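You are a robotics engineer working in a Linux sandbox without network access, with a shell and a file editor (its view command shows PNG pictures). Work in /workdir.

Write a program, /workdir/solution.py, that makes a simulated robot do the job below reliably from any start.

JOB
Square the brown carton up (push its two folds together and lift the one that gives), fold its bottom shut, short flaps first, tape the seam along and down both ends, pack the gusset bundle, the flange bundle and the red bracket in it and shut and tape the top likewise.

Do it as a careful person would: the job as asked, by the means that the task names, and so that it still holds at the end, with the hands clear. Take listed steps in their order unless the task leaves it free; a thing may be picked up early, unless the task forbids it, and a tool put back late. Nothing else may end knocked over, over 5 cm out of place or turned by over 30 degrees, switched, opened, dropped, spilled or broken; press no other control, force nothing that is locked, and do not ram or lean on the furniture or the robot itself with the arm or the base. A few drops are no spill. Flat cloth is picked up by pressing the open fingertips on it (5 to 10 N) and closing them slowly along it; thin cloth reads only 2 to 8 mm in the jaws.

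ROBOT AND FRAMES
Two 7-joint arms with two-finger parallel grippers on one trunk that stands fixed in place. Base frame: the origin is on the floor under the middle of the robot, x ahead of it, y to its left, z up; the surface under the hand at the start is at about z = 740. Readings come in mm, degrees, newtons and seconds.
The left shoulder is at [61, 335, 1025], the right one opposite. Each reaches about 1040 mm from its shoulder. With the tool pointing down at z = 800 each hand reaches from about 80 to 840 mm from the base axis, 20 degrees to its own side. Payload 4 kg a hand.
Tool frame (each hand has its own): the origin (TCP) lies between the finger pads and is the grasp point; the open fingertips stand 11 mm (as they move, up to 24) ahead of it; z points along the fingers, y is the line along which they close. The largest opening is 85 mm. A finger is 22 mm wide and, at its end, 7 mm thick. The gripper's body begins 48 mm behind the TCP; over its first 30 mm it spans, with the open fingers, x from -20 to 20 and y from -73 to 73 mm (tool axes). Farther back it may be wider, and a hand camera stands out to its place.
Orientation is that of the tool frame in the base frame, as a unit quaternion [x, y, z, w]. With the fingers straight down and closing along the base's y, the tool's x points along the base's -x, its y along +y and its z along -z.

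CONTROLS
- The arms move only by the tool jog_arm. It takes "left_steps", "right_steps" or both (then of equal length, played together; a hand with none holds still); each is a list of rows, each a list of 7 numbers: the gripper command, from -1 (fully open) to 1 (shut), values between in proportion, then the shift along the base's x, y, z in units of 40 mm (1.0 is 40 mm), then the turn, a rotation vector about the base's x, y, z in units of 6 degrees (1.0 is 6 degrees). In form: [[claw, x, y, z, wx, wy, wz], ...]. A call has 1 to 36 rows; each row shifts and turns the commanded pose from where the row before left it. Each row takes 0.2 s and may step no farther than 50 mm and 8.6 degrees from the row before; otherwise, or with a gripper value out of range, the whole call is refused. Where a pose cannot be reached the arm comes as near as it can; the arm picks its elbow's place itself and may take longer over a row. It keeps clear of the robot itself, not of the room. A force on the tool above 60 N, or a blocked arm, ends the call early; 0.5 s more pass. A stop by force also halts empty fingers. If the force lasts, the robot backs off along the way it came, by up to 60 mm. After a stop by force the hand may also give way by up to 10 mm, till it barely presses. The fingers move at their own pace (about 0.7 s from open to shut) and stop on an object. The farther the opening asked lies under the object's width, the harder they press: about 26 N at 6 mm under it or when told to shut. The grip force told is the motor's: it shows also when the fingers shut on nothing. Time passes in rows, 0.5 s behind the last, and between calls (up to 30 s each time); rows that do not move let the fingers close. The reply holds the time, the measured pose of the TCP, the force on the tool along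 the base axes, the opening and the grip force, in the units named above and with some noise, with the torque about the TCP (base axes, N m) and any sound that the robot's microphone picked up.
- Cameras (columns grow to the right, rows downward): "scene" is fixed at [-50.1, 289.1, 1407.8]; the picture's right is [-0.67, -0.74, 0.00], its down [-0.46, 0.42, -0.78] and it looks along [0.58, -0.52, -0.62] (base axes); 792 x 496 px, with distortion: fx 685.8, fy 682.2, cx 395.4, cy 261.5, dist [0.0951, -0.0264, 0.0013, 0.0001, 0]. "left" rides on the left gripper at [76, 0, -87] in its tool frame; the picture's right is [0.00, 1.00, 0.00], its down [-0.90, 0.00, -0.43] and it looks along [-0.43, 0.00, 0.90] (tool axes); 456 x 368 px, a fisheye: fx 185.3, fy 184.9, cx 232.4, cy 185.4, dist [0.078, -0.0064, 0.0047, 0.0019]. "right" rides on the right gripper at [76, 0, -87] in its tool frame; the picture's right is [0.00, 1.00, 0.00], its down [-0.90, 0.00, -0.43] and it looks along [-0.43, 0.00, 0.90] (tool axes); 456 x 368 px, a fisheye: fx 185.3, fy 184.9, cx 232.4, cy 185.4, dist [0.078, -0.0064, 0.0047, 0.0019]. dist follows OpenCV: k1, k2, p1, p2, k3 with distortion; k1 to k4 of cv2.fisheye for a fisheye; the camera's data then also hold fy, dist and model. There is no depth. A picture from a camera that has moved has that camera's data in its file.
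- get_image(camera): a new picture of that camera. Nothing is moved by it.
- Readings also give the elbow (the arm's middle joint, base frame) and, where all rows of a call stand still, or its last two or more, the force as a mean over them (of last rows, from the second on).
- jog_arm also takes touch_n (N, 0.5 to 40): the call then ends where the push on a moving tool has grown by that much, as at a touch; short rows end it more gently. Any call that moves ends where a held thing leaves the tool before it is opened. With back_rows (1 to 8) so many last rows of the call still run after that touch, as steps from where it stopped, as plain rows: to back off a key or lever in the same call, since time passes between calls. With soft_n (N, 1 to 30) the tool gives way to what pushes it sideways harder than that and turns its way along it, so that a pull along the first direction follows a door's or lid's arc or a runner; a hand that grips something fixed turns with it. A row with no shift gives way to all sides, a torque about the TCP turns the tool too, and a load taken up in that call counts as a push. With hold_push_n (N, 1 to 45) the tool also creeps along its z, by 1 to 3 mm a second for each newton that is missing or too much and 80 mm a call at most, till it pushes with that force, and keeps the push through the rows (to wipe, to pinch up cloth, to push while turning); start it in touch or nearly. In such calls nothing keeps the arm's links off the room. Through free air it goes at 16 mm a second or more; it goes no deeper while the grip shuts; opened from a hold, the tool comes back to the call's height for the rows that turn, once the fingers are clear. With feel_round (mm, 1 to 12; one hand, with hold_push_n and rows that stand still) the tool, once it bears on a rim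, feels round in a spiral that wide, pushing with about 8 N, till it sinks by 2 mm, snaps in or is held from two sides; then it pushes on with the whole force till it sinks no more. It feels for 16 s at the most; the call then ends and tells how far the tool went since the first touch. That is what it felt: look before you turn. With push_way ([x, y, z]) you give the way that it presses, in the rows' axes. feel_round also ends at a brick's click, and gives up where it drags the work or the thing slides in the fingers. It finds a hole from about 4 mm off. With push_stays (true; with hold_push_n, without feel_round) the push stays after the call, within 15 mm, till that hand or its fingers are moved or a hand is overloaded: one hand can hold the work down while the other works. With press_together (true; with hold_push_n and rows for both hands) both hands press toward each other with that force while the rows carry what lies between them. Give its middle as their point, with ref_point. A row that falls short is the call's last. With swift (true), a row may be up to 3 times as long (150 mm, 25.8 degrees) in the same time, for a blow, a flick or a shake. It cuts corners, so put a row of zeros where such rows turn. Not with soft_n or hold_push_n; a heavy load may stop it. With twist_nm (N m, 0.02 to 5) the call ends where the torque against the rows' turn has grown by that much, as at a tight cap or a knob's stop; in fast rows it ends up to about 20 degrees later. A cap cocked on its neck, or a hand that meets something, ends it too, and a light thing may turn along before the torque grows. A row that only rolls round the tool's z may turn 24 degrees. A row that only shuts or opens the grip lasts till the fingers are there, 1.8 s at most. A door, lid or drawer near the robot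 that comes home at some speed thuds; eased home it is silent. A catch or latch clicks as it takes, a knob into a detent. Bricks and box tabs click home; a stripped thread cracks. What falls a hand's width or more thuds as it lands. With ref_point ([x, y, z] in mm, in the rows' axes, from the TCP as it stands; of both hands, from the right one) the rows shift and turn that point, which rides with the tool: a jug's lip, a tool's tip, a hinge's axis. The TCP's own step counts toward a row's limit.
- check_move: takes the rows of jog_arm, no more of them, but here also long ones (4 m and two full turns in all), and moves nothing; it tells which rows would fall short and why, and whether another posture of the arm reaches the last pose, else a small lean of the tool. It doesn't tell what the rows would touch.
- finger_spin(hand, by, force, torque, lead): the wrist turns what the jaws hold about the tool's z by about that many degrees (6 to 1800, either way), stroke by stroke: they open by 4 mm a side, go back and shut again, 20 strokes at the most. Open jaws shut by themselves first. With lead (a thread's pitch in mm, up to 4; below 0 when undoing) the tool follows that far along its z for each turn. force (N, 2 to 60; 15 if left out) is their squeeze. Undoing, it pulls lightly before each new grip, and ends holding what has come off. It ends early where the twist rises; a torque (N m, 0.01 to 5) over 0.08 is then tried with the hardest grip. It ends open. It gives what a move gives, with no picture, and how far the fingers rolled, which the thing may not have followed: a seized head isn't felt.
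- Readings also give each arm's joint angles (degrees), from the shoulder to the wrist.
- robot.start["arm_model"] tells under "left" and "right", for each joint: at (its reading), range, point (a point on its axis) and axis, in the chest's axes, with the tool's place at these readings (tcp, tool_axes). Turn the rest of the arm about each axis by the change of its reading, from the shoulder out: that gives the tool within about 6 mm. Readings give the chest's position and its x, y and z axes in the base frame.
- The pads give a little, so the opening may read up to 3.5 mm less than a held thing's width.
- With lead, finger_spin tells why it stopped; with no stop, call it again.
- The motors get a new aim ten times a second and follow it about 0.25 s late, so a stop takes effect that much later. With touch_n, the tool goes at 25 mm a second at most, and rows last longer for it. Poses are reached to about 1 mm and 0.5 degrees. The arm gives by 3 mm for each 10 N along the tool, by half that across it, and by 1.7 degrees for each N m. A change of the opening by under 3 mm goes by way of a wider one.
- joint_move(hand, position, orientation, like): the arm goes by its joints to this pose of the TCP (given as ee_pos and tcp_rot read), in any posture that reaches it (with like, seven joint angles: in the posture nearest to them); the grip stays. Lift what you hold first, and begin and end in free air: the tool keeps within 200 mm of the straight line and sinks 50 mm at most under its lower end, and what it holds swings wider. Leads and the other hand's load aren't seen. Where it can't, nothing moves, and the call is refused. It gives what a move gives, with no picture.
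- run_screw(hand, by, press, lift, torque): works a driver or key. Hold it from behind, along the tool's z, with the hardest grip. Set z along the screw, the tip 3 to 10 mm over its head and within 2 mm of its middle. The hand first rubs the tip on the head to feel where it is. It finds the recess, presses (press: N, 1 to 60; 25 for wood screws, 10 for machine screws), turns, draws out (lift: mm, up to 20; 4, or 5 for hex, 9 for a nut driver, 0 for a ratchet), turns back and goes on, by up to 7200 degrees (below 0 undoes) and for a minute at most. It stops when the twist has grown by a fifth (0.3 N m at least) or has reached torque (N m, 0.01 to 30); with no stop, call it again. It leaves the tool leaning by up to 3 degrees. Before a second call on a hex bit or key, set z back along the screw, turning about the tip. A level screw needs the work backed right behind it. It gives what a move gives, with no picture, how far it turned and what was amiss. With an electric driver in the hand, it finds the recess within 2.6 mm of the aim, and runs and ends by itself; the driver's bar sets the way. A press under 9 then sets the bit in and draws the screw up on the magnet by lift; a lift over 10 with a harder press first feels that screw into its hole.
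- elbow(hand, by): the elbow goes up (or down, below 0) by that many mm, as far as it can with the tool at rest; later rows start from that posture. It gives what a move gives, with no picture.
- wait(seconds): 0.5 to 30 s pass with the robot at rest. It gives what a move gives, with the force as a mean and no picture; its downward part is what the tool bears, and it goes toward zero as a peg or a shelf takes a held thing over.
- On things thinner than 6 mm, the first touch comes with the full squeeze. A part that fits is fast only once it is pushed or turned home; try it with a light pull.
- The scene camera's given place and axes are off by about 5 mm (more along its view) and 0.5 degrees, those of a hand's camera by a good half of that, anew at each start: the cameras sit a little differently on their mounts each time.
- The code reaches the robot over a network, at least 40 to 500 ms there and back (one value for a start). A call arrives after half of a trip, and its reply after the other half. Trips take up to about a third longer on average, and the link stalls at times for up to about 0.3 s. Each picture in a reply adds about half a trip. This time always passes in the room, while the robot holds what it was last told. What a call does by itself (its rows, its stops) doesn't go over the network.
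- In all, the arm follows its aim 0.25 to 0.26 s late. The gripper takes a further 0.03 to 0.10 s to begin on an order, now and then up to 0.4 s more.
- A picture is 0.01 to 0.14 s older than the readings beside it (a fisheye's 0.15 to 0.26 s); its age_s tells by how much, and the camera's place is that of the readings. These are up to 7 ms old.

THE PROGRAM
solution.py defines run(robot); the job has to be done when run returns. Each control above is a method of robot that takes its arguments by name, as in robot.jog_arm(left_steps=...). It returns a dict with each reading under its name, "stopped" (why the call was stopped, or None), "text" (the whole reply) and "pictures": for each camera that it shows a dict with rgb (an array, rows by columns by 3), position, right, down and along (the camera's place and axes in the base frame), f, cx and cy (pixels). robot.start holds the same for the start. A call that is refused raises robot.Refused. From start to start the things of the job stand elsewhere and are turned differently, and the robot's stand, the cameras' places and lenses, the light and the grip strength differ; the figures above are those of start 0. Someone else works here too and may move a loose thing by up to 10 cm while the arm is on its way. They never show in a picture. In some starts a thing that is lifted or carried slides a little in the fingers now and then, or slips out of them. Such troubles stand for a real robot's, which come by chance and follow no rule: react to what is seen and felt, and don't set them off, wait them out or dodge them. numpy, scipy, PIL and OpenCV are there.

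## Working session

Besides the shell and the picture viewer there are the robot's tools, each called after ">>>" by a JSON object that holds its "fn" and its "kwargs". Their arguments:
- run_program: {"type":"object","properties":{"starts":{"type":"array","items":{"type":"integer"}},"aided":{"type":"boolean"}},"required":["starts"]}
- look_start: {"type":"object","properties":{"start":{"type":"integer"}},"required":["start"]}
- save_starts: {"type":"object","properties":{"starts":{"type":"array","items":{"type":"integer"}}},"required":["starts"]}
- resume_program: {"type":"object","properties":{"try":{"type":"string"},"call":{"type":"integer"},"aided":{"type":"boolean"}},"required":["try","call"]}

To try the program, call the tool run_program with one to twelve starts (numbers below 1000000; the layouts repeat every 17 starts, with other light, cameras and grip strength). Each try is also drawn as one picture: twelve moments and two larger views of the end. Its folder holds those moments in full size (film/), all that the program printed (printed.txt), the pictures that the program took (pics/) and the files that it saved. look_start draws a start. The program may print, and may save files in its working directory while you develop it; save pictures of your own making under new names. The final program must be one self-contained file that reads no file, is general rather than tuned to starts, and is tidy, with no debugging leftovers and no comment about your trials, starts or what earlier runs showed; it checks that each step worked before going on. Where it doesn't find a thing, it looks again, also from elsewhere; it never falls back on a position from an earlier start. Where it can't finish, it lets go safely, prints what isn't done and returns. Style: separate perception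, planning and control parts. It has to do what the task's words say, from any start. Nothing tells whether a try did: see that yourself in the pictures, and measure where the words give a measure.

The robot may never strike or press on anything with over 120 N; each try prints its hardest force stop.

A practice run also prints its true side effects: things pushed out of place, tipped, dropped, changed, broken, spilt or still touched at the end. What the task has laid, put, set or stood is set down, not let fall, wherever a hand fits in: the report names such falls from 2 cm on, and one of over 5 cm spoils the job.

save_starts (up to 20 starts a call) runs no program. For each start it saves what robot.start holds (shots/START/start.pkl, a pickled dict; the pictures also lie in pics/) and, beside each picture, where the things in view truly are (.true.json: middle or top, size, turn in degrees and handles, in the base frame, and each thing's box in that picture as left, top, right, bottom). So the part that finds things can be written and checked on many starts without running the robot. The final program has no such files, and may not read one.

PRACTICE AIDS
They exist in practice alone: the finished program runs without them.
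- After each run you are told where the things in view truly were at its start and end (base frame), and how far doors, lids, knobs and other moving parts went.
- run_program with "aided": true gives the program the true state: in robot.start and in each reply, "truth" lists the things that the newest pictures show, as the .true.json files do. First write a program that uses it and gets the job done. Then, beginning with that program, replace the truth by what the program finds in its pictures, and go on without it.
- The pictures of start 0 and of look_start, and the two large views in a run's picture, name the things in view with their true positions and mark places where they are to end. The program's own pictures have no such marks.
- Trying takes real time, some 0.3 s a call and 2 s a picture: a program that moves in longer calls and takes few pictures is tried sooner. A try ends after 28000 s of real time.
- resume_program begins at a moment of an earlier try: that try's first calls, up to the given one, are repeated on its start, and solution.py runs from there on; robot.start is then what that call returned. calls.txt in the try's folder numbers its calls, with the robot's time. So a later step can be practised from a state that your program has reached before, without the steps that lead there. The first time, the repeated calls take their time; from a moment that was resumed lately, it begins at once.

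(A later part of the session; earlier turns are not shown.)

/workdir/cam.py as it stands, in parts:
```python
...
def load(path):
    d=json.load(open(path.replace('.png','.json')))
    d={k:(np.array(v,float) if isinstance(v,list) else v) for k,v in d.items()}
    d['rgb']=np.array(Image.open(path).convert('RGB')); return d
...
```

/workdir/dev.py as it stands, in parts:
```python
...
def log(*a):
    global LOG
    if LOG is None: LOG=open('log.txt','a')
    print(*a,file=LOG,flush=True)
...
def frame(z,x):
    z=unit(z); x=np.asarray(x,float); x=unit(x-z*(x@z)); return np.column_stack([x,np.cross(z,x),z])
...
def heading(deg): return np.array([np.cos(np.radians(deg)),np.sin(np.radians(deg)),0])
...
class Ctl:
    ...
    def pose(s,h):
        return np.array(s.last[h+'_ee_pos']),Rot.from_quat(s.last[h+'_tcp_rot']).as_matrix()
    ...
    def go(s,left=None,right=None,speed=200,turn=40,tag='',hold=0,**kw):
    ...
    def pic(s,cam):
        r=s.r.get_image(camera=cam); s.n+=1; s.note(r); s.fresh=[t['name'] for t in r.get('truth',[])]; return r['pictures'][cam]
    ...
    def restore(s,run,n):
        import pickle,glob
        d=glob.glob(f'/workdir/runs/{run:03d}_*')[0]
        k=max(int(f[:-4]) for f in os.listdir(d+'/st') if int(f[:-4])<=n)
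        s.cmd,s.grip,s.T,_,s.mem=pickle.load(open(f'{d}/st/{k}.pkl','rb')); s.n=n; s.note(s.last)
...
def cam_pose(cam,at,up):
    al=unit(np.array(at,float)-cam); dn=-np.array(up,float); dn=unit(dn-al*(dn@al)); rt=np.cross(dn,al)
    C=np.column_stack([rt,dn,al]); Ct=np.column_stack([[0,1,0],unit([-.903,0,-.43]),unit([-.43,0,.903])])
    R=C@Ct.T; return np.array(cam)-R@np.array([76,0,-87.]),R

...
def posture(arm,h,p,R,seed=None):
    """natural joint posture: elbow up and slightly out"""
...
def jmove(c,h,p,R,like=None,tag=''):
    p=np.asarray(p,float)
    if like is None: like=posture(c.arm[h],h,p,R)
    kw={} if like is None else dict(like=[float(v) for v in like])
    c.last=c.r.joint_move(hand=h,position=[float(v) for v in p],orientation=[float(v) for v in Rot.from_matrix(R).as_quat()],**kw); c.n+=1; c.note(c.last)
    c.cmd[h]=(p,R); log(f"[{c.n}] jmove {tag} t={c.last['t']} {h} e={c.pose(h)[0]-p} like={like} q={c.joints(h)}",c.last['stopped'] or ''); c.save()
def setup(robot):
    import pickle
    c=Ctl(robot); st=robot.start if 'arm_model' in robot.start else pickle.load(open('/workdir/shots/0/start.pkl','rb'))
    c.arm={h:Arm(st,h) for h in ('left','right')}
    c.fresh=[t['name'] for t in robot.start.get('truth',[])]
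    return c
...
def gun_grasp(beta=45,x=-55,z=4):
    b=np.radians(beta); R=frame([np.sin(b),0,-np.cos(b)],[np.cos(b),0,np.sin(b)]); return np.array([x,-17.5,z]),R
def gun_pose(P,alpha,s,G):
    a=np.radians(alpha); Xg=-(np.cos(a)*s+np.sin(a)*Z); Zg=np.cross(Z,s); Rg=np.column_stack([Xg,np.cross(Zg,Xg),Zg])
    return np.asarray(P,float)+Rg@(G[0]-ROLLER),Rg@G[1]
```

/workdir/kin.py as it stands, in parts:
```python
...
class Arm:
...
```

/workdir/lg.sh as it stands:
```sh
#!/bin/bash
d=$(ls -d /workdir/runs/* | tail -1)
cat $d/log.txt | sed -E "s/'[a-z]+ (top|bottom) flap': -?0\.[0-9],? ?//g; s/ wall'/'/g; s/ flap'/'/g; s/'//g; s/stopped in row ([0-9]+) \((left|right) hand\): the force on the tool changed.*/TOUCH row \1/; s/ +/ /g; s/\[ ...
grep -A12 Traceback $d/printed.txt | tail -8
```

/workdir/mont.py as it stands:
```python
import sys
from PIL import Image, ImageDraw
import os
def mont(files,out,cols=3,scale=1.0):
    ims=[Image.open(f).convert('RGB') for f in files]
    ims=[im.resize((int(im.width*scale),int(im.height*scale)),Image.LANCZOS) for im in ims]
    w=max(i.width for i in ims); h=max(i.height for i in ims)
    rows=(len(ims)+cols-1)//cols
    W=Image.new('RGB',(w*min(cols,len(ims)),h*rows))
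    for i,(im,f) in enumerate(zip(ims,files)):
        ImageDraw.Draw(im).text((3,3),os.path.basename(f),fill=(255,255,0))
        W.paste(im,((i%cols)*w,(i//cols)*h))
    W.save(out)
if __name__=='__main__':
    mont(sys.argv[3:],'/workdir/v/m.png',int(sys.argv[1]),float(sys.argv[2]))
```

View /workdir/v/m.png

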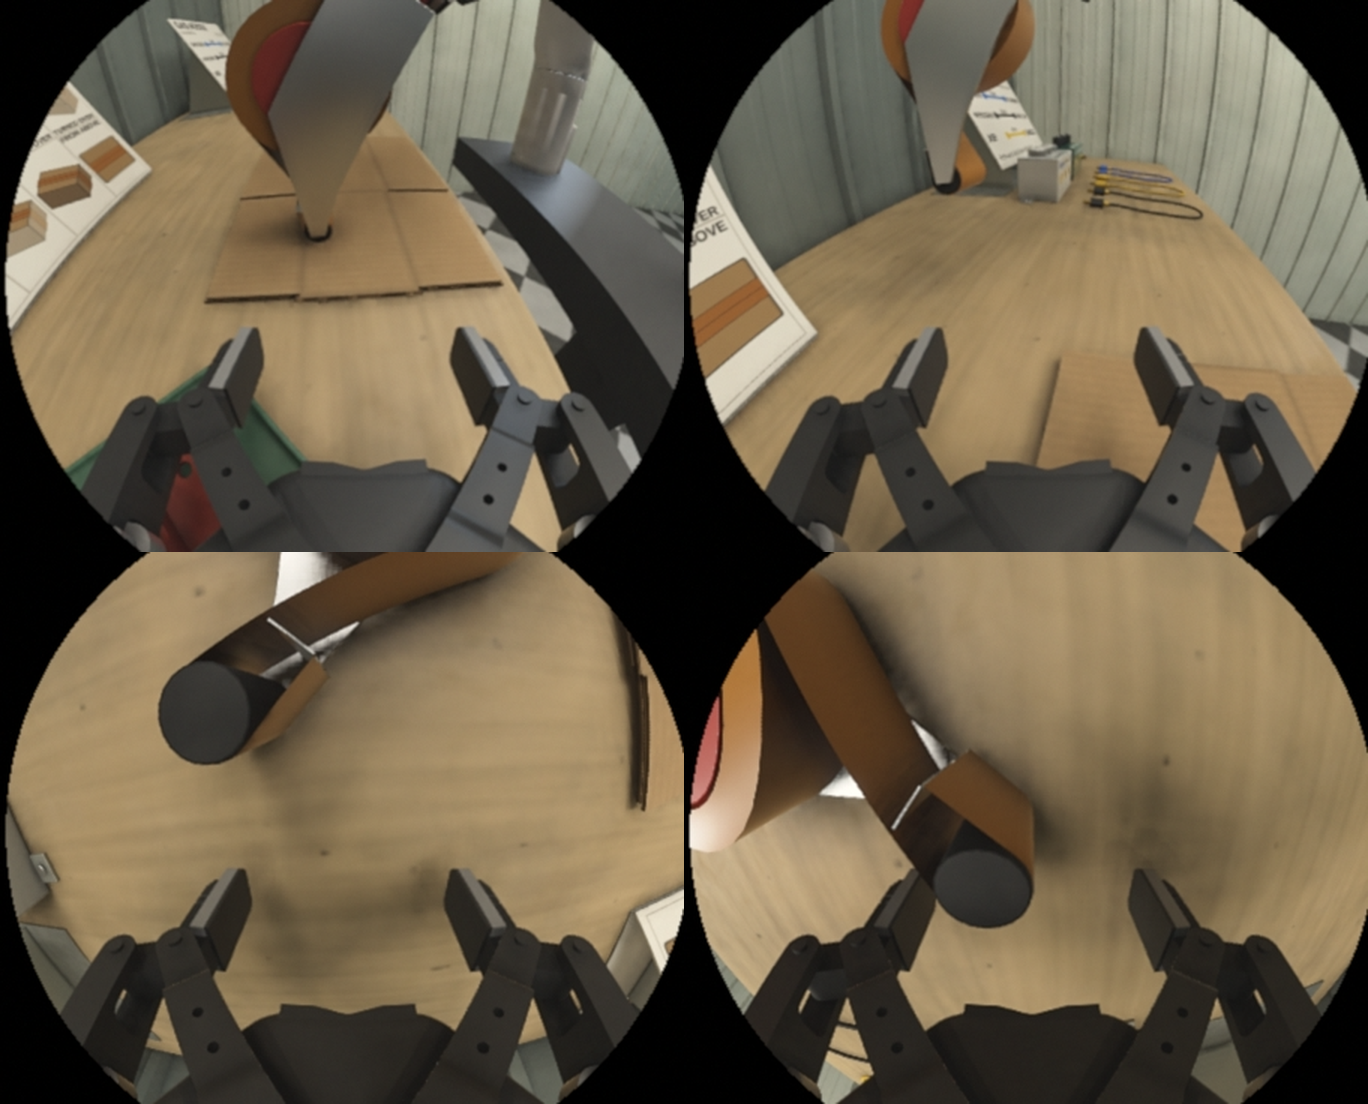

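```bash
cd /workdir; cat > solution.py <<'E'
import sys; sys.path.insert(0,'/workdir')
from dev import *
def run(robot):
    c=setup(robot); c.restore(8,15)
    G=gun_grasp(49); s=-X
    def pics(): c.pic('left')
    pl,Rl=cam_pose(np.array([420,60,880.]),[410,-70,700],[0,0,1])
    jmove(c,'left',pl,Rl)
    for A,dz in ((50,10),(45,10),(38,10)):
        P=np.array([450,-108,790.])
        c.go(right=gun_pose(P+Z*30,A,s,G),speed=100,turn=25,hold=3)
        c.go(right=gun_pose(P,A,s,G),speed=100,turn=25,hold=3)
        P[2]=735
        c.go(right=gun_pose(P,A,s,G),touch_n=2.5,tag=f'touch {A}')
        P=c.pose('right')[0]-gun_pose([0,0,0],A,s,G)[0]; log('P',P)
        c.go(right=gun_pose(P-Z*dz,A,s,G),speed=20,hold=6,tag=f'press {dz}')
        pics()
        for k in range(1,4):
            c.go(right=gun_pose(P-Z*dz+s*k*15,A,s,G),speed=30,hold=3,tag=f'roll {k}')
        pics()
        c.go(right=gun_pose(P+Z*25+s*70,A,s,G),speed=30,hold=3,tag=f'lift')
        pics()
E
```

```text
(no output)
```

>>> {"fn": "resume_program", "kwargs": {"try": "008_start2", "call": 15, "aided": true}}

```text
start 2: the program ran to its end; ended at 72 s after 34 calls; force stops 0; side effects: pc gun is still touched; picture: runs/012_start2/film.png
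truly, at the start (base frame, mm): brown carton middle [411.0, -141.0, 742.0], turned -89.0 degrees; gusset bundle middle [633.0, 238.0, 754.0], turned 133.0 degrees; brown carton inside top [368.0, -142.0, 818.0], turned -89.0 degrees; flange bundle middle [563.0, 174.0, 757.0], turned 133.0 degrees; red bracket middle [493.0, 109.0, 763.0], turned 133.0 degrees; green goods tray middle [563.0, 174.0, 745.0], turned 133.0 degrees; brown carton back top flap middle [500.0, -289.0, 751.0], turned to 0.0 degrees (shut 90.0, open 0.0); brown carton back wall middle [414.0, -291.0, 751.0], turned to 178.0 degrees (shut 90.0, open 0.0); brown carton front top flap middle [497.0, -139.0, 742.0], turned to 0.0 degrees (shut 90.0, open 0.0); brown carton left top flap middle [492.0, -104.0, 748.0], turned to 0.0 degrees (shut 90.0, open 0.0); brown carton back bottom flap middle [328.0, -293.0, 751.0], turned to 0.0 degrees (shut 90.0, open 0.0); brown carton left wall middle [410.0, -106.0, 748.0], turned to 2.0 degrees (shut 90.0, open 0.0); brown carton front bottom flap middle [324.0, -143.0, 742.0], turned to 0.0 degrees (shut 90.0, open 0.0); brown carton left bottom flap middle [327.0, -108.0, 748.0], turned to 0.0 degrees (shut 90.0, open 0.0); red tape gun middle [526.0, -538.0, 769.0], turned -27.0 degrees
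truly, at the end (base frame, mm): brown carton middle [411.0, -141.0, 742.0], turned -89.0 degrees; gusset bundle middle [633.0, 238.0, 754.0], turned 133.0 degrees; brown carton inside top [368.0, -142.0, 818.0], turned -89.0 degrees; flange bundle middle [563.0, 174.0, 757.0], turned 133.0 degrees; red bracket middle [493.0, 109.0, 763.0], turned 133.0 degrees; red tape gun middle [400.0, -142.0, 975.0], turned 0.0 degrees; brown carton left wall middle [410.0, -106.0, 748.0], turned to 2.0 degrees (shut 90.0, open 0.0); brown carton left top flap middle [492.0, -104.0, 748.0], turned to 0.0 degrees (shut 90.0, open 0.0); brown carton left bottom flap middle [327.0, -108.0, 748.0], turned to 0.0 degrees (shut 90.0, open 0.0); brown carton front top flap middle [497.0, -139.0, 742.0], turned to 0.0 degrees (shut 90.0, open 0.0); brown carton front bottom flap middle [324.0, -143.0, 742.0], turned to 0.0 degrees (shut 90.0, open 0.0); green goods tray middle [563.0, 174.0, 745.0], turned 133.0 degrees; brown carton back bottom flap middle [328.0, -293.0, 751.0], turned to 0.0 degrees (shut 90.0, open 0.0); brown carton back wall middle [414.0, -291.0, 751.0], turned to 178.0 degrees (shut 90.0, open 0.0); brown carton back top flap middle [500.0, -289.0, 751.0], turned to 0.0 degrees (shut 90.0, open 0.0)
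truly, parts that move: brown carton back top flap turns from 90 (shut) to 0 (open) degrees: 0 at the start, 0 to 0 on the way, 0 at the end; brown carton back wall turns from 90 (shut) to 0 (open) degrees: 178 at the start, 178 to 178 on the way, 178 at the end; brown carton front top flap turns from 90 (shut) to 0 (open) degrees: 0 at the start, 0 to 0 on the way, 0 at the end; brown carton left top flap turns from 90 (shut) to 0 (open) degrees: 0 at the start, 0 to 0 on the way, 0 at the end; brown carton back bottom flap turns from 90 (shut) to 0 (open) degrees: 0 at the start, 0 to 0 on the way, 0 at the end; brown carton left wall turns from 90 (shut) to 0 (open) degrees: 2 at the start, 2 to 2 on the way, 2 at the end; brown carton front bottom flap turns from 90 (shut) to 0 (open) degrees: 0 at the start, 0 to 0 on the way, 0 at the end; brown carton left bottom flap turns from 90 (shut) to 0 (open) degrees: 0 at the start, 0 to 0 on the way, 0 at the end
```

```bash
cd /workdir; ./lg.sh 200; python3 mont.py 3 1.0 runs/012_start2/pics/*left.png
```

```text
[16] jmove t=41.7 left e=[0.4 0.2 -0. ] like=[-32.5 83.5 -58.3 115.8 -5.1 9.5 108.9] q=[-32.6 83.6 -58.4 115.8 -4.1 9.4 107.7] 
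[17] t=47.2 | r p=[375.6 -151.9 999. ] e=[26.6 -39.9 7.3] er=1.6 F=[0.3 -0.5 -3.6] M=[0.01, 0.25, 0.0] op=22.1 gf=23.8 RESYNC 
[18] t=48.4 | r p=[374.8 -150.1 998.8] e=[25.8 -38.1 37.1] er=1.9 F=[-0.4 0.4 -3.2] M=[-0.05, 0.24, -0.02] op=22.1 gf=23.8 RESYNC 
[19] touch 50 t=50.0 | r p=[375.3 -149.3 996.3] e=[26.3 -37.3 89.6] er=2.0 F=[0.1 0.2 -4.2] M=[-0.02, 0.25, -0.03] op=22.1 gf=23.6 RESYNC 
P [476.3 -145.3 824.6]
[20] press 10 t=52.0 | r p=[377.5 -149.8 995.6] e=[2.2 -0.5 9.3] er=2.0 F=[0.2 0.7 -3.9] M=[-0.11, 0.27, -0.01] op=22.1 gf=24.2 
[22] roll 1 t=53.2 | r p=[373.6 -149.6 997.2] e=[13.3 -0.3 10.9] er=2.3 F=[-0.1 -0.3 -3.9] M=[-0.07, 0.31, 0.04] op=22.1 gf=23.5 
[23] roll 2 t=54.2 | r p=[369.8 -150.1 998. ] e=[24.5 -0.8 11.7] er=2.3 F=[0.4 -0.8 -3.8] M=[-0.02, 0.29, 0.0] op=22.1 gf=24.0 
[24] roll 3 t=55.9 | r p=[366.5 -149.9 999.7] e=[36.2 -0.6 13.4] er=2.7 F=[-0.3 0.7 -3.8] M=[-0.04, 0.29, 0.01] op=22.1 gf=23.4 RESYNC 
[26] lift t=57.2 | r p=[362.7 -149. 1003. ] e=[57.4 0.3 -18.3] er=2.7 F=[-0.5 0.1 -3.9] M=[-0.01, 0.26, 0.01] op=22.1 gf=24.1 RESYNC 
[28] t=58.1 | r p=[361.7 -147.8 1003.3] e=[27.3 -35.8 21. ] er=7.2 F=[-0.1 0.5 -4.6] M=[-0.06, 0.26, 0.01] op=22.1 gf=24.6 RESYNC 
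[29] t=58.9 | r p=[362.3 -147.2 1002.6] e=[27.9 -35.2 50.3] er=7.3 F=[-0.1 -0.2 -3. ] M=[-0.06, 0.33, 0.02] op=22.1 gf=23.5 RESYNC 
[30] touch 45 t=59.7 | r p=[362.6 -146. 1000.9] e=[28.2 -34. 103.6] er=7.4 F=[-0.4 0.9 -4.7] M=[-0.01, 0.29, -0.02] op=22.1 gf=23.9 RESYNC 
P [478.2 -142. 838.6]
[31] press 10 t=60.5 | r p=[363.3 -146.3 1001.2] e=[0.7 -0.3 10.3] er=7.4 F=[0.3 -0.1 -4.5] M=[-0.01, 0.28, 0.01] op=22.1 gf=24.1 
[33] roll 1 t=61.6 | r p=[359.9 -146.8 1001.7] e=[12.3 -0.8 10.8] er=7.4 F=[-0.2 -0.3 -4.6] M=[-0.03, 0.25, -0.02] op=22.1 gf=23.4 
[34] roll 2 t=62.8 | r p=[356.7 -146.6 1003.8] e=[24.1 -0.6 12.9] er=7.8 F=[0.7 0.3 -3.7] M=[-0.08, 0.3, -0.02] op=22.1 gf=24.1 
[35] roll 3 t=63.8 | r p=[352.7 -147. 1004.6] e=[35.1 -1. 13.7] er=7.9 F=[-0.6 0. -4.8] M=[-0.02, 0.28, 0.01] op=22.1 gf=24.2 RESYNC 
[37] lift t=64.8 | r p=[352.1 -147.4 1006.1] e=[59.5 -1.4 -19.8] er=7.8 F=[0.5 -0.9 -3.8] M=[-0.07, 0.27, 0.0] op=22.1 gf=24.4 RESYNC 
[39] t=65.7 | r p=[352. -147.2 1006.1] e=[36.5 -35.2 39.1] er=14.5 F=[0.8 0.2 -3.6] M=[-0.03, 0.25, 0.01] op=22.1 gf=24.4 RESYNC 
[40] t=66.5 | r p=[351.9 -146.9 1006.1] e=[36.4 -34.9 69.1] er=14.5 F=[-0.1 0.6 -3.9] M=[-0.04, 0.27, -0.02] op=22.1 gf=24.0 RESYNC 
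[41] touch 38 t=67.2 | r p=[352.3 -145.8 1005.8] e=[36.8 -33.8 123.8] er=14.7 F=[0.2 0. -4.2] M=[-0.04, 0.25, -0.01] op=22.1 gf=24.2 RESYNC 
P [486.8 -141.8 858.8]
[42] press 10 t=68.0 | r p=[352.2 -146. 1005.7] e=[-0.1 -0.2 9.9] er=14.7 F=[0.3 0. -3.9] M=[-0.03, 0.21, -0.01] op=22.1 gf=23.7 RESYNC 
[44] roll 1 t=69.2 | r p=[353. -146.5 1005.9] e=[15.7 -0.7 10.1] er=14.6 F=[-0.2 0.2 -4.2] M=[-0.03, 0.28, 0.01] op=22.1 gf=23.6 RESYNC 
[45] roll 2 t=70.0 | r p=[352.8 -146. 1006. ] e=[30.5 -0.2 10.2] er=14.4 F=[-0.6 0.2 -3.8] M=[-0.04, 0.28, 0.02] op=22.1 gf=23.9 RESYNC 
[46] roll 3 t=70.8 | r p=[352.9 -146.1 1006. ] e=[45.6 -0.3 10.2] er=14.4 F=[0. -0.2 -4.1] M=[-0.04, 0.26, -0.02] op=22.1 gf=23.4 RESYNC 
[48] lift t=71.7 | r p=[352.2 -146.7 1008.3] e=[69.9 -0.9 -22.5] er=14.2 F=[0.1 -0.1 -3.5] M=[-0.04, 0.3, 0.01] op=22.1 gf=23.9 RESYNC 
```

View /workdir/v/m.png

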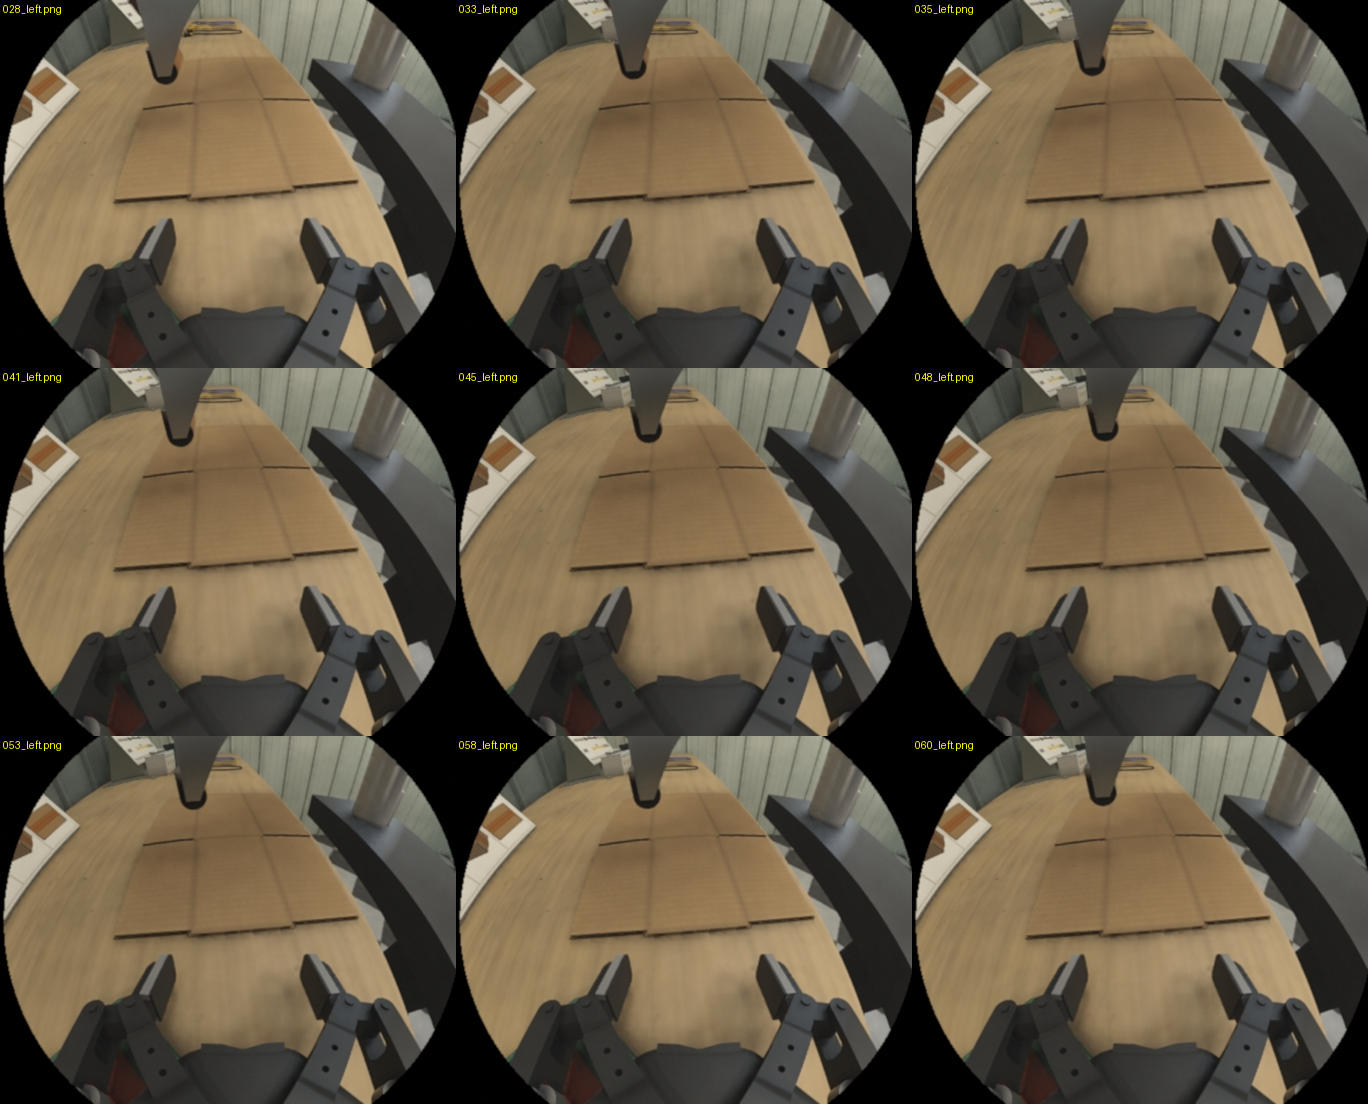

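```bash
cd /workdir; cat > solution.py <<'E'
import sys; sys.path.insert(0,'/workdir')
from dev import *
def run(robot):
    c=setup(robot); c.restore(8,15)
    G=gun_grasp(49); s=heading(150)
    def pics(): c.pic('left')
    pl,Rl=cam_pose(np.array([600,-20,900.]),[470,-240,700],[0,0,1])
    jmove(c,'left',pl,Rl)
    for A,dz in ((50,10),(45,10),(38,10)):
        P=np.array([500,-290,790.])
        c.go(right=gun_pose(P+Z*30,A,s,G),speed=100,turn=25,hold=3)
        c.go(right=gun_pose(P,A,s,G),speed=100,turn=25,hold=3)
        P[2]=735
        c.go(right=gun_pose(P,A,s,G),touch_n=2.5,tag=f'touch {A}')
        P=c.pose('right')[0]-gun_pose([0,0,0],A,s,G)[0]; log('P',P)
        c.go(right=gun_pose(P-Z*dz,A,s,G),speed=20,hold=6,tag=f'press {dz}')
        pics()
        for k in range(1,4):
            c.go(right=gun_pose(P-Z*dz+s*k*15,A,s,G),speed=30,hold=3,tag=f'roll {k}')
        pics()
        c.go(right=gun_pose(P+Z*25+s*70,A,s,G),speed=30,hold=3,tag=f'lift')
        pics()
E
python3 - <<'E'
import sys,pickle; sys.path.insert(0,'/workdir')
from dev import *
st=pickle.load(open('/workdir/shots/2/start.pkl','rb')); A={h:Arm(st,h) for h in ('left','right')}
G=gun_grasp(49); s=heading(150)
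for a in (50,38):
  for P in ([500,-290,760],[440,-255,790]):
    p,R=gun_pose(np.array(P,float),a,s,G); w=p-R[:,2]*309.5; print(p,w,np.linalg.norm(w-A['right'].pt[1]),posture(A['right'],'right',p,R))
pl,Rl=cam_pose(np.array([600,-20,900.]),[470,-240,700],[0,0,1]); print(pl,pl-Rl[:,2]*309.5,posture(A['left'],'left',pl,Rl))
E
```

```text
[ 410.5 -242.9  931.7] [ 179.  -343.7 1110.7] 149.30753288268264 None
[ 350.5 -207.9  961.7] [ 119.  -308.7 1140.7] 133.87510391779435 None
[ 381.5 -226.2  907. ] [ 120.6 -310.  1050.8] 72.732256204965 None
[ 321.5 -191.2  937. ] [  60.6 -275.  1080.8] 81.810601540015 None
[565.2 -78.8 806.9] [718.9 181.2 874.3] [  6.   87.7 -23.3  39.3 -47.3  88.9 124. ]
```

```bash
cd /workdir; cat > solution.py <<'E'
import sys; sys.path.insert(0,'/workdir')
from dev import *
def run(robot):
    c=setup(robot); c.restore(8,15)
    G=gun_grasp(49); s=Y
    def pics(): c.pic('right')
    jmove(c,'left',[450,450,1050],frame(-Z,X))
    P=np.array([500,-360,790.])
    jmove(c,'right',*gun_pose(P+Z*60,50,s,G))
    for A,dz in ((50,10),(45,10),(38,10)):
        P=np.array([500,-360,790.])
        c.go(right=gun_pose(P+Z*30,A,s,G),speed=100,turn=25,hold=3)
        c.go(right=gun_pose(P,A,s,G),speed=100,turn=25,hold=3)
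        P[2]=735
        c.go(right=gun_pose(P,A,s,G),touch_n=2.5,tag=f'touch {A}')
        P=c.pose('right')[0]-gun_pose([0,0,0],A,s,G)[0]; log('P',P)
        c.go(right=gun_pose(P-Z*dz,A,s,G),speed=20,hold=6,tag=f'press {dz}')
        pics()
        for k in range(1,4):
            c.go(right=gun_pose(P-Z*dz+s*k*15,A,s,G),speed=30,hold=3,tag=f'roll {k}')
        pics()
        c.go(right=gun_pose(P+Z*25+s*70,A,s,G),speed=30,hold=3,tag=f'lift')
        pics()
E
python3 - <<'E'
import sys,pickle; sys.path.insert(0,'/workdir')
from dev import *
st=pickle.load(open('/workdir/shots/2/start.pkl','rb')); A={h:Arm(st,h) for h in ('left','right')}
G=gun_grasp(49); s=Y
for a in (50,38):
  for P in ([500,-360,760],[500,-290,790]):
    p,R=gun_pose(np.array(P,float),a,s,G); w=p-R[:,2]*309.5; print(p,w,np.linalg.norm(w-A['right'].pt[1]),posture(A['right'],'right',p,R))
E
```

```text
[ 496.  -259.   931.7] [ 292.9 -108.8 1110.7] 337.448186335604 [ 37.   27.9  -8.2 128.4  83.7  57.9  81. ]
[ 496.  -189.   961.7] [ 292.9  -38.8 1140.7] 395.50052781123213 [ 47.1  27.6  -5.5 117.6  70.8  62.8  92.1]
[ 496.  -225.5  907. ] [ 292.9  -41.4 1050.8] 377.004944433949 [ 48.9  39.9  -2.8 121.2  78.1  66.6  83.4]
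[ 496.  -155.5  937. ] [ 292.9   28.6 1080.8] 436.4950345988814 [ 71.3  40.3  21.1 110.4  59.8  59.7 101.5]
```

>>> {"fn": "resume_program", "kwargs": {"try": "008_start2", "call": 15, "aided": true}}

```text
start 2: the program crashed; ended at 46 s after 2 calls; force stops 0; side effects: pc gun is still touched; picture: runs/013_start2/film.png
truly, at the start (base frame, mm): brown carton middle [411.0, -141.0, 742.0], turned -89.0 degrees; gusset bundle middle [633.0, 238.0, 754.0], turned 133.0 degrees; brown carton inside top [368.0, -142.0, 818.0], turned -89.0 degrees; flange bundle middle [563.0, 174.0, 757.0], turned 133.0 degrees; red bracket middle [493.0, 109.0, 763.0], turned 133.0 degrees; green goods tray middle [563.0, 174.0, 745.0], turned 133.0 degrees; brown carton back top flap middle [500.0, -289.0, 751.0], turned to 0.0 degrees (shut 90.0, open 0.0); brown carton back wall middle [414.0, -291.0, 751.0], turned to 178.0 degrees (shut 90.0, open 0.0); brown carton front top flap middle [497.0, -139.0, 742.0], turned to 0.0 degrees (shut 90.0, open 0.0); brown carton left top flap middle [492.0, -104.0, 748.0], turned to 0.0 degrees (shut 90.0, open 0.0); brown carton back bottom flap middle [328.0, -293.0, 751.0], turned to 0.0 degrees (shut 90.0, open 0.0); brown carton left wall middle [410.0, -106.0, 748.0], turned to 2.0 degrees (shut 90.0, open 0.0); brown carton front bottom flap middle [324.0, -143.0, 742.0], turned to 0.0 degrees (shut 90.0, open 0.0); brown carton left bottom flap middle [327.0, -108.0, 748.0], turned to 0.0 degrees (shut 90.0, open 0.0); red tape gun middle [526.0, -538.0, 769.0], turned -27.0 degrees
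truly, at the end (base frame, mm): brown carton middle [411.0, -141.0, 742.0], turned -89.0 degrees; gusset bundle middle [633.0, 238.0, 754.0], turned 133.0 degrees; brown carton inside top [368.0, -142.0, 818.0], turned -89.0 degrees; flange bundle middle [563.0, 174.0, 757.0], turned 133.0 degrees; red bracket middle [493.0, 109.0, 763.0], turned 133.0 degrees; red tape gun middle [613.0, -466.0, 1008.0], turned 8.0 degrees; brown carton right top flap middle [497.0, -324.0, 744.0], turned to -0.0 degrees (shut 90.0, open 0.0); brown carton back top flap middle [500.0, -289.0, 751.0], turned to 0.0 degrees (shut 90.0, open 0.0); brown carton right wall middle [415.0, -326.0, 744.0], turned to 2.0 degrees (shut 90.0, open 0.0); brown carton back wall middle [414.0, -291.0, 751.0], turned to 178.0 degrees (shut 90.0, open 0.0); brown carton right bottom flap middle [332.0, -328.0, 744.0], turned to -0.0 degrees (shut 90.0, open 0.0); brown carton back bottom flap middle [328.0, -293.0, 751.0], turned to 0.0 degrees (shut 90.0, open 0.0); green goods tray middle [563.0, 174.0, 745.0], turned 133.0 degrees; black plug middle [543.0, -795.0, 749.0], turned -90.0 degrees
truly, parts that move: brown carton back top flap turns from 90 (shut) to 0 (open) degrees: 0 at the start, 0 to 0 on the way, 0 at the end; brown carton back wall turns from 90 (shut) to 0 (open) degrees: 178 at the start, 178 to 178 on the way, 178 at the end; brown carton front top flap turns from 90 (shut) to 0 (open) degrees: 0 at the start, 0 to 0 on the way, 0 at the end; brown carton left top flap turns from 90 (shut) to 0 (open) degrees: 0 at the start, 0 to 0 on the way, 0 at the end; brown carton back bottom flap turns from 90 (shut) to 0 (open) degrees: 0 at the start, 0 to 0 on the way, 0 at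 the end; brown carton left wall turns from 90 (shut) to 0 (open) degrees: 2 at the start, 2 to 2 on the way, 2 at the end; brown carton front bottom flap turns from 90 (shut) to 0 (open) degrees: 0 at the start, 0 to 0 on the way, 0 at the end; brown carton left bottom flap turns from 90 (shut) to 0 (open) degrees: 0 at the start, 0 to 0 on the way, 0 at the end
Traceback (most recent call last):
  File "solution.py", line 9, in run
    jmove(c,'right',*gun_pose(P+Z*60,50,s,G))
    ~~~~~^^^^^^^^^^^^^^^^^^^^^^^^^^^^^^^^^^^^
  File "/workdir/dev.py", line 99, in jmove
    c.last=c.r.joint_move(hand=h,position=[float(v) for v in p],orientation=[float(v) for v in Rot.from_matrix(R).as_quat()],**kw); c.n+=1; c.note(c.last)
           ~~~~~~~~~~~~~~^^^^^^^^^^^^^^^^^^^^^^^^^^^^^^^^^^^^^^^^^^^^^^^^^^^^^^^^^^^^^^^^^^^^^^^^^^^^^^^^^^^^^^^^^^^^^^^^^^^^^^^^^
Refused: it found no way there; nothing moved
```

```bash
cd /workdir; ./lg.sh 150; python3 mont.py 3 1.0 $(ls -d runs/* | tail -1)/pics/*right.png
```

```text
[16] jmove t=45.4 left e=[-0.6 0.1 -0.2] like=[-20.5 14.2 -4.1 89.3 1. 76.5 16.3] q=[-18.4 14.1 -1.6 89.5 0.6 76.5 16.7] 
  File "solution.py", line 9, in run
    jmove(c,'right',*gun_pose(P+Z*60,50,s,G))
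    ~~~~~^^^^^^^^^^^^^^^^^^^^^^^^^^^^^^^^^^^^
  File "/workdir/dev.py", line 99, in jmove
    c.last=c.r.joint_move(hand=h,position=[float(v) for v in p],orientation=[float(v) for v in Rot.from_matrix(R).as_quat()],**kw); c.n+=1; c.note(c.last)
           ~~~~~~~~~~~~~~^^^^^^^^^^^^^^^^^^^^^^^^^^^^^^^^^^^^^^^^^^^^^^^^^^^^^^^^^^^^^^^^^^^^^^^^^^^^^^^^^^^^^^^^^^^^^^^^^^^^^^^^^
    return self._answer()
```

View /workdir/v/m.png

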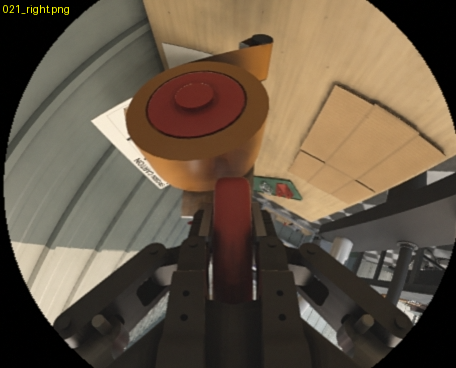

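```bash
cd /workdir; python3 - <<'E'
s=open('solution.py').read()
s=s.replace("    jmove(c,'right',*gun_pose(P+Z*60,50,s,G))\n","    c.go(right=[gun_pose(np.array([620,-330,860.]),60,heading(135),G),gun_pose(P+Z*60,50,s,G)],speed=100,turn=25)\n")
open('solution.py','w').write(s)
E
```

```text
(no output)
```

>>> {"fn": "resume_program", "kwargs": {"try": "008_start2", "call": 15, "aided": true}}

```text
start 2: the program ran to its end; ended at 104 s after 35 calls; force stops 0; side effects: pc gun is still touched; picture: runs/014_start2/film.png
truly, at the start (base frame, mm): brown carton middle [411.0, -141.0, 742.0], turned -89.0 degrees; gusset bundle middle [633.0, 238.0, 754.0], turned 133.0 degrees; brown carton inside top [368.0, -142.0, 818.0], turned -89.0 degrees; flange bundle middle [563.0, 174.0, 757.0], turned 133.0 degrees; red bracket middle [493.0, 109.0, 763.0], turned 133.0 degrees; green goods tray middle [563.0, 174.0, 745.0], turned 133.0 degrees; brown carton back top flap middle [500.0, -289.0, 751.0], turned to 0.0 degrees (shut 90.0, open 0.0); brown carton back wall middle [414.0, -291.0, 751.0], turned to 178.0 degrees (shut 90.0, open 0.0); brown carton front top flap middle [497.0, -139.0, 742.0], turned to 0.0 degrees (shut 90.0, open 0.0); brown carton left top flap middle [492.0, -104.0, 748.0], turned to 0.0 degrees (shut 90.0, open 0.0); brown carton back bottom flap middle [328.0, -293.0, 751.0], turned to 0.0 degrees (shut 90.0, open 0.0); brown carton left wall middle [410.0, -106.0, 748.0], turned to 2.0 degrees (shut 90.0, open 0.0); brown carton front bottom flap middle [324.0, -143.0, 742.0], turned to 0.0 degrees (shut 90.0, open 0.0); brown carton left bottom flap middle [327.0, -108.0, 748.0], turned to 0.0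 degrees (shut 90.0, open 0.0); red tape gun middle [526.0, -538.0, 769.0], turned -27.0 degrees
truly, at the end (base frame, mm): brown carton middle [410.0, -141.0, 742.0], turned -89.0 degrees; gusset bundle middle [633.0, 238.0, 754.0], turned 133.0 degrees; brown carton inside top [368.0, -142.0, 818.0], turned -89.0 degrees; flange bundle middle [563.0, 174.0, 757.0], turned 133.0 degrees; red bracket middle [493.0, 109.0, 763.0], turned 133.0 degrees; red tape gun middle [500.0, -212.0, 912.0], turned -91.0 degrees; brown carton front top flap middle [497.0, -139.0, 742.0], turned to 0.0 degrees (shut 90.0, open 0.0); brown carton left top flap middle [492.0, -104.0, 748.0], turned to 0.0 degrees (shut 90.0, open 0.0); brown carton left wall middle [410.0, -106.0, 748.0], turned to 2.0 degrees (shut 90.0, open 0.0); brown carton back top flap middle [500.0, -289.0, 751.0], turned to 0.4 degrees (shut 90.0, open 0.0); brown carton back wall middle [414.0, -291.0, 751.0], turned to 178.0 degrees (shut 90.0, open 0.0); brown carton left bottom flap middle [327.0, -108.0, 748.0], turned to 0.0 degrees (shut 90.0, open 0.0); brown carton front bottom flap middle [324.0, -143.0, 742.0], turned to -0.0 degrees (shut 90.0, open 0.0); brown carton back bottom flap middle [328.0, -293.0, 751.0], turned to 0.0 degrees (shut 90.0, open 0.0); carton leaflet middle [857.0, -141.0, 873.0], turned -90.0 degrees; green goods tray middle [563.0, 174.0, 745.0], turned 133.0 degrees
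truly, parts that move: brown carton back top flap turns from 90 (shut) to 0 (open) degrees: 0 at the start, 0 to 0.4 on the way, 0.4 at the end; brown carton back wall turns from 90 (shut) to 0 (open) degrees: 178 at the start, 178 to 178 on the way, 178 at the end; brown carton front top flap turns from 90 (shut) to 0 (open) degrees: 0 at the start, 0 to 0 on the way, 0 at the end; brown carton left top flap turns from 90 (shut) to 0 (open) degrees: 0 at the start, 0 to 0 on the way, 0 at the end; brown carton back bottom flap turns from 90 (shut) to 0 (open) degrees: 0 at the start, 0 to 0 on the way, 0 at the end; brown carton left wall turns from 90 (shut) to 0 (open) degrees: 2 at the start, 2 to 2 on the way, 2 at the end; brown carton front bottom flap turns from 90 (shut) to 0 (open) degrees: 0 at the start, 0 to 0 on the way, -0 at the end; brown carton left bottom flap turns from 90 (shut) to 0 (open) degrees: 0 at the start, 0 to 0 on the way, 0 at the end
```

```bash
cd /workdir; ./lg.sh 150; python3 mont.py 3 1.0 $(ls $(ls -d runs/* | tail -1)/pics/*right.png | tail -9)
```

```text
[16] jmove t=45.4 left e=[-0.6 0.1 -0.2] like=[-20.5 14.2 -4.1 89.3 1. 76.5 16.3] q=[-18.4 14.1 -1.6 89.5 0.6 76.5 16.7] 
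[17] t=54.4 | r p=[495.8 -258. 1021.3] e=[-0.2 1. -0.4] er=0.5 F=[-0.1 -1.6 -4.4] M=[0.3, 0.02, 0.0] op=22.1 gf=23.6 
[18] t=56.0 | r p=[496.1 -258.1 991.3] e=[0.1 0.9 -0.4] er=0.3 F=[0.4 0. -4.3] M=[0.27, 0.03, 0.02] op=22.1 gf=23.8 
[19] t=57.6 | r p=[496.3 -258.2 961.1] e=[0.3 0.8 -0.6] er=0.3 F=[0.1 0.2 -4.2] M=[0.27, -0.01, -0.02] op=22.1 gf=23.8 
[20] touch 50 t=59.8 | r p=[495.3 -259. 933.3] e=[-0.7 -0. 26.6] er=0.3 F=[-2. -0.3 -2.6] M=[0.15, 0.06, -0.01] op=22.1 gf=24.0 RESYNC TOUCH row 2
P [499.3 -360. 761.6]
[21] press 10 t=62.2 | r p=[496.1 -258.3 928.4] e=[0.8 0.7 5.1] er=2.1 F=[-0.1 0.8 9.5] M=[-1.0, -0.01, 0.03] op=22.1 gf=24.0 
[23] roll 1 t=64.1 | r p=[496.2 -245.5 927.1] e=[0.9 -1.5 3.8] er=2.7 F=[0. -1.8 7.5] M=[-1.25, -0.07, -0.03] op=22.1 gf=24.1 
[24] roll 2 t=65.9 | r p=[495.5 -229. 927.3] e=[0.2 0. 4. ] er=2.7 F=[0.2 -1.2 7.6] M=[-1.25, -0.04, -0.02] op=22.5 gf=24.0 
[25] roll 3 t=67.7 | r p=[496.4 -215. 927.1] e=[1.1 -1. 3.8] er=3.0 F=[-0.3 -1.2 8. ] M=[-1.37, -0.14, -0.04] op=22.5 gf=24.1 
[27] lift t=70.6 | r p=[495.7 -188.8 956.9] e=[0.4 0.2 -1.4] er=0.4 F=[0.2 0.5 -4.6] M=[0.29, 0.01, -0.01] op=22.0 gf=23.3 
[29] t=72.8 | r p=[495.8 -242.9 980.6] e=[-0.2 1.5 -1.7] er=0.3 F=[0.7 -0.3 -3.5] M=[0.29, 0.01, -0.01] op=22.0 gf=23.5 
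[30] t=74.3 | r p=[495.3 -242.8 951.4] e=[-0.7 1.6 -0.9] er=0.3 F=[0.4 0.5 -3.8] M=[0.3, 0.0, 0.0] op=22.0 gf=23.4 
[31] touch 45 t=76.4 | r p=[494.9 -243.4 923.8] e=[-1.1 1. 26.5] er=0.4 F=[-0.8 -0.6 -3.6] M=[0.21, 0.02, 0.01] op=22.0 gf=23.9 RESYNC TOUCH row 2
P [498.9 -359. 761.5]
[32] press 10 t=78.8 | r p=[496. -244.4 917.8] e=[1.1 -1. 4. ] er=2.2 F=[-0.1 0.2 7.9] M=[-1.0, 0.07, 0.0] op=22.0 gf=23.6 
[34] roll 1 t=80.8 | r p=[495.7 -230. 916.7] e=[0.8 -1.6 2.9] er=2.5 F=[-0.3 -0.8 6.6] M=[-1.26, -0.02, -0.05] op=22.0 gf=23.5 
[35] roll 2 t=82.5 | r p=[495.6 -216.3 917.4] e=[0.7 -2.9 3.6] er=2.6 F=[0.2 -1.2 6. ] M=[-1.15, -0.01, 0.0] op=22.0 gf=23.8 
[36] roll 3 t=84.3 | r p=[495.8 -201.6 916.8] e=[0.9 -3.2 3. ] er=2.8 F=[0.1 -1.7 6.8] M=[-1.28, -0.05, -0.05] op=22.4 gf=24.2 
[38] lift t=87.3 | r p=[496.1 -174.2 948.2] e=[1.2 -0.8 -0.6] er=0.3 F=[0. -0.2 -4.1] M=[0.27, 0.01, 0.0] op=21.8 gf=23.6 
[40] t=89.2 | r p=[498.2 -225.3 965.9] e=[2.2 0.2 -1.1] er=0.3 F=[0.1 0.3 -4.4] M=[0.35, 0.01, 0.02] op=21.8 gf=23.7 
[41] t=90.8 | r p=[498.4 -224.9 936.3] e=[2.4 0.6 -0.7] er=0.3 F=[0.4 0. -4.4] M=[0.32, -0.01, -0.03] op=21.8 gf=23.7 
[42] touch 38 t=92.9 | r p=[498.2 -226.3 908.2] e=[2.2 -0.8 26.2] er=0.1 F=[-0.6 -0.1 -3.5] M=[0.12, 0.0, -0.01] op=21.8 gf=23.9 RESYNC TOUCH row 2
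P [502.2 -360.8 761.2]
[43] press 10 t=95.3 | r p=[498.1 -226. 902.1] e=[-0.1 0.3 3.9] er=2.1 F=[-0.2 0.7 6.3] M=[-0.95, 0.04, 0.0] op=21.8 gf=24.3 
[45] roll 1 t=97.3 | r p=[497.1 -212.5 901.8] e=[-1.1 -1.2 3.6] er=2.5 F=[-0.2 -1.4 4.5] M=[-1.03, -0.05, 0.08] op=21.8 gf=23.7 
[46] roll 2 t=99.1 | r p=[497.9 -197.5 901.5] e=[-0.3 -1.2 3.3] er=2.6 F=[-0.6 -1.9 4. ] M=[-1.13, -0.04, 0.06] op=21.8 gf=24.2 
[47] roll 3 t=100.9 | r p=[498.4 -182.8 901.9] e=[0.2 -1.5 3.7] er=2.6 F=[-0.6 -1. 4.8] M=[-1.17, 0.02, -0.01] op=21.8 gf=23.5 
[49] lift t=103.8 | r p=[497.7 -156.7 933.1] e=[-0.5 -0.4 -0.1] er=0.3 F=[0.8 -0.5 -5. ] M=[0.35, -0.01, -0.05] op=21.8 gf=24.1 
```

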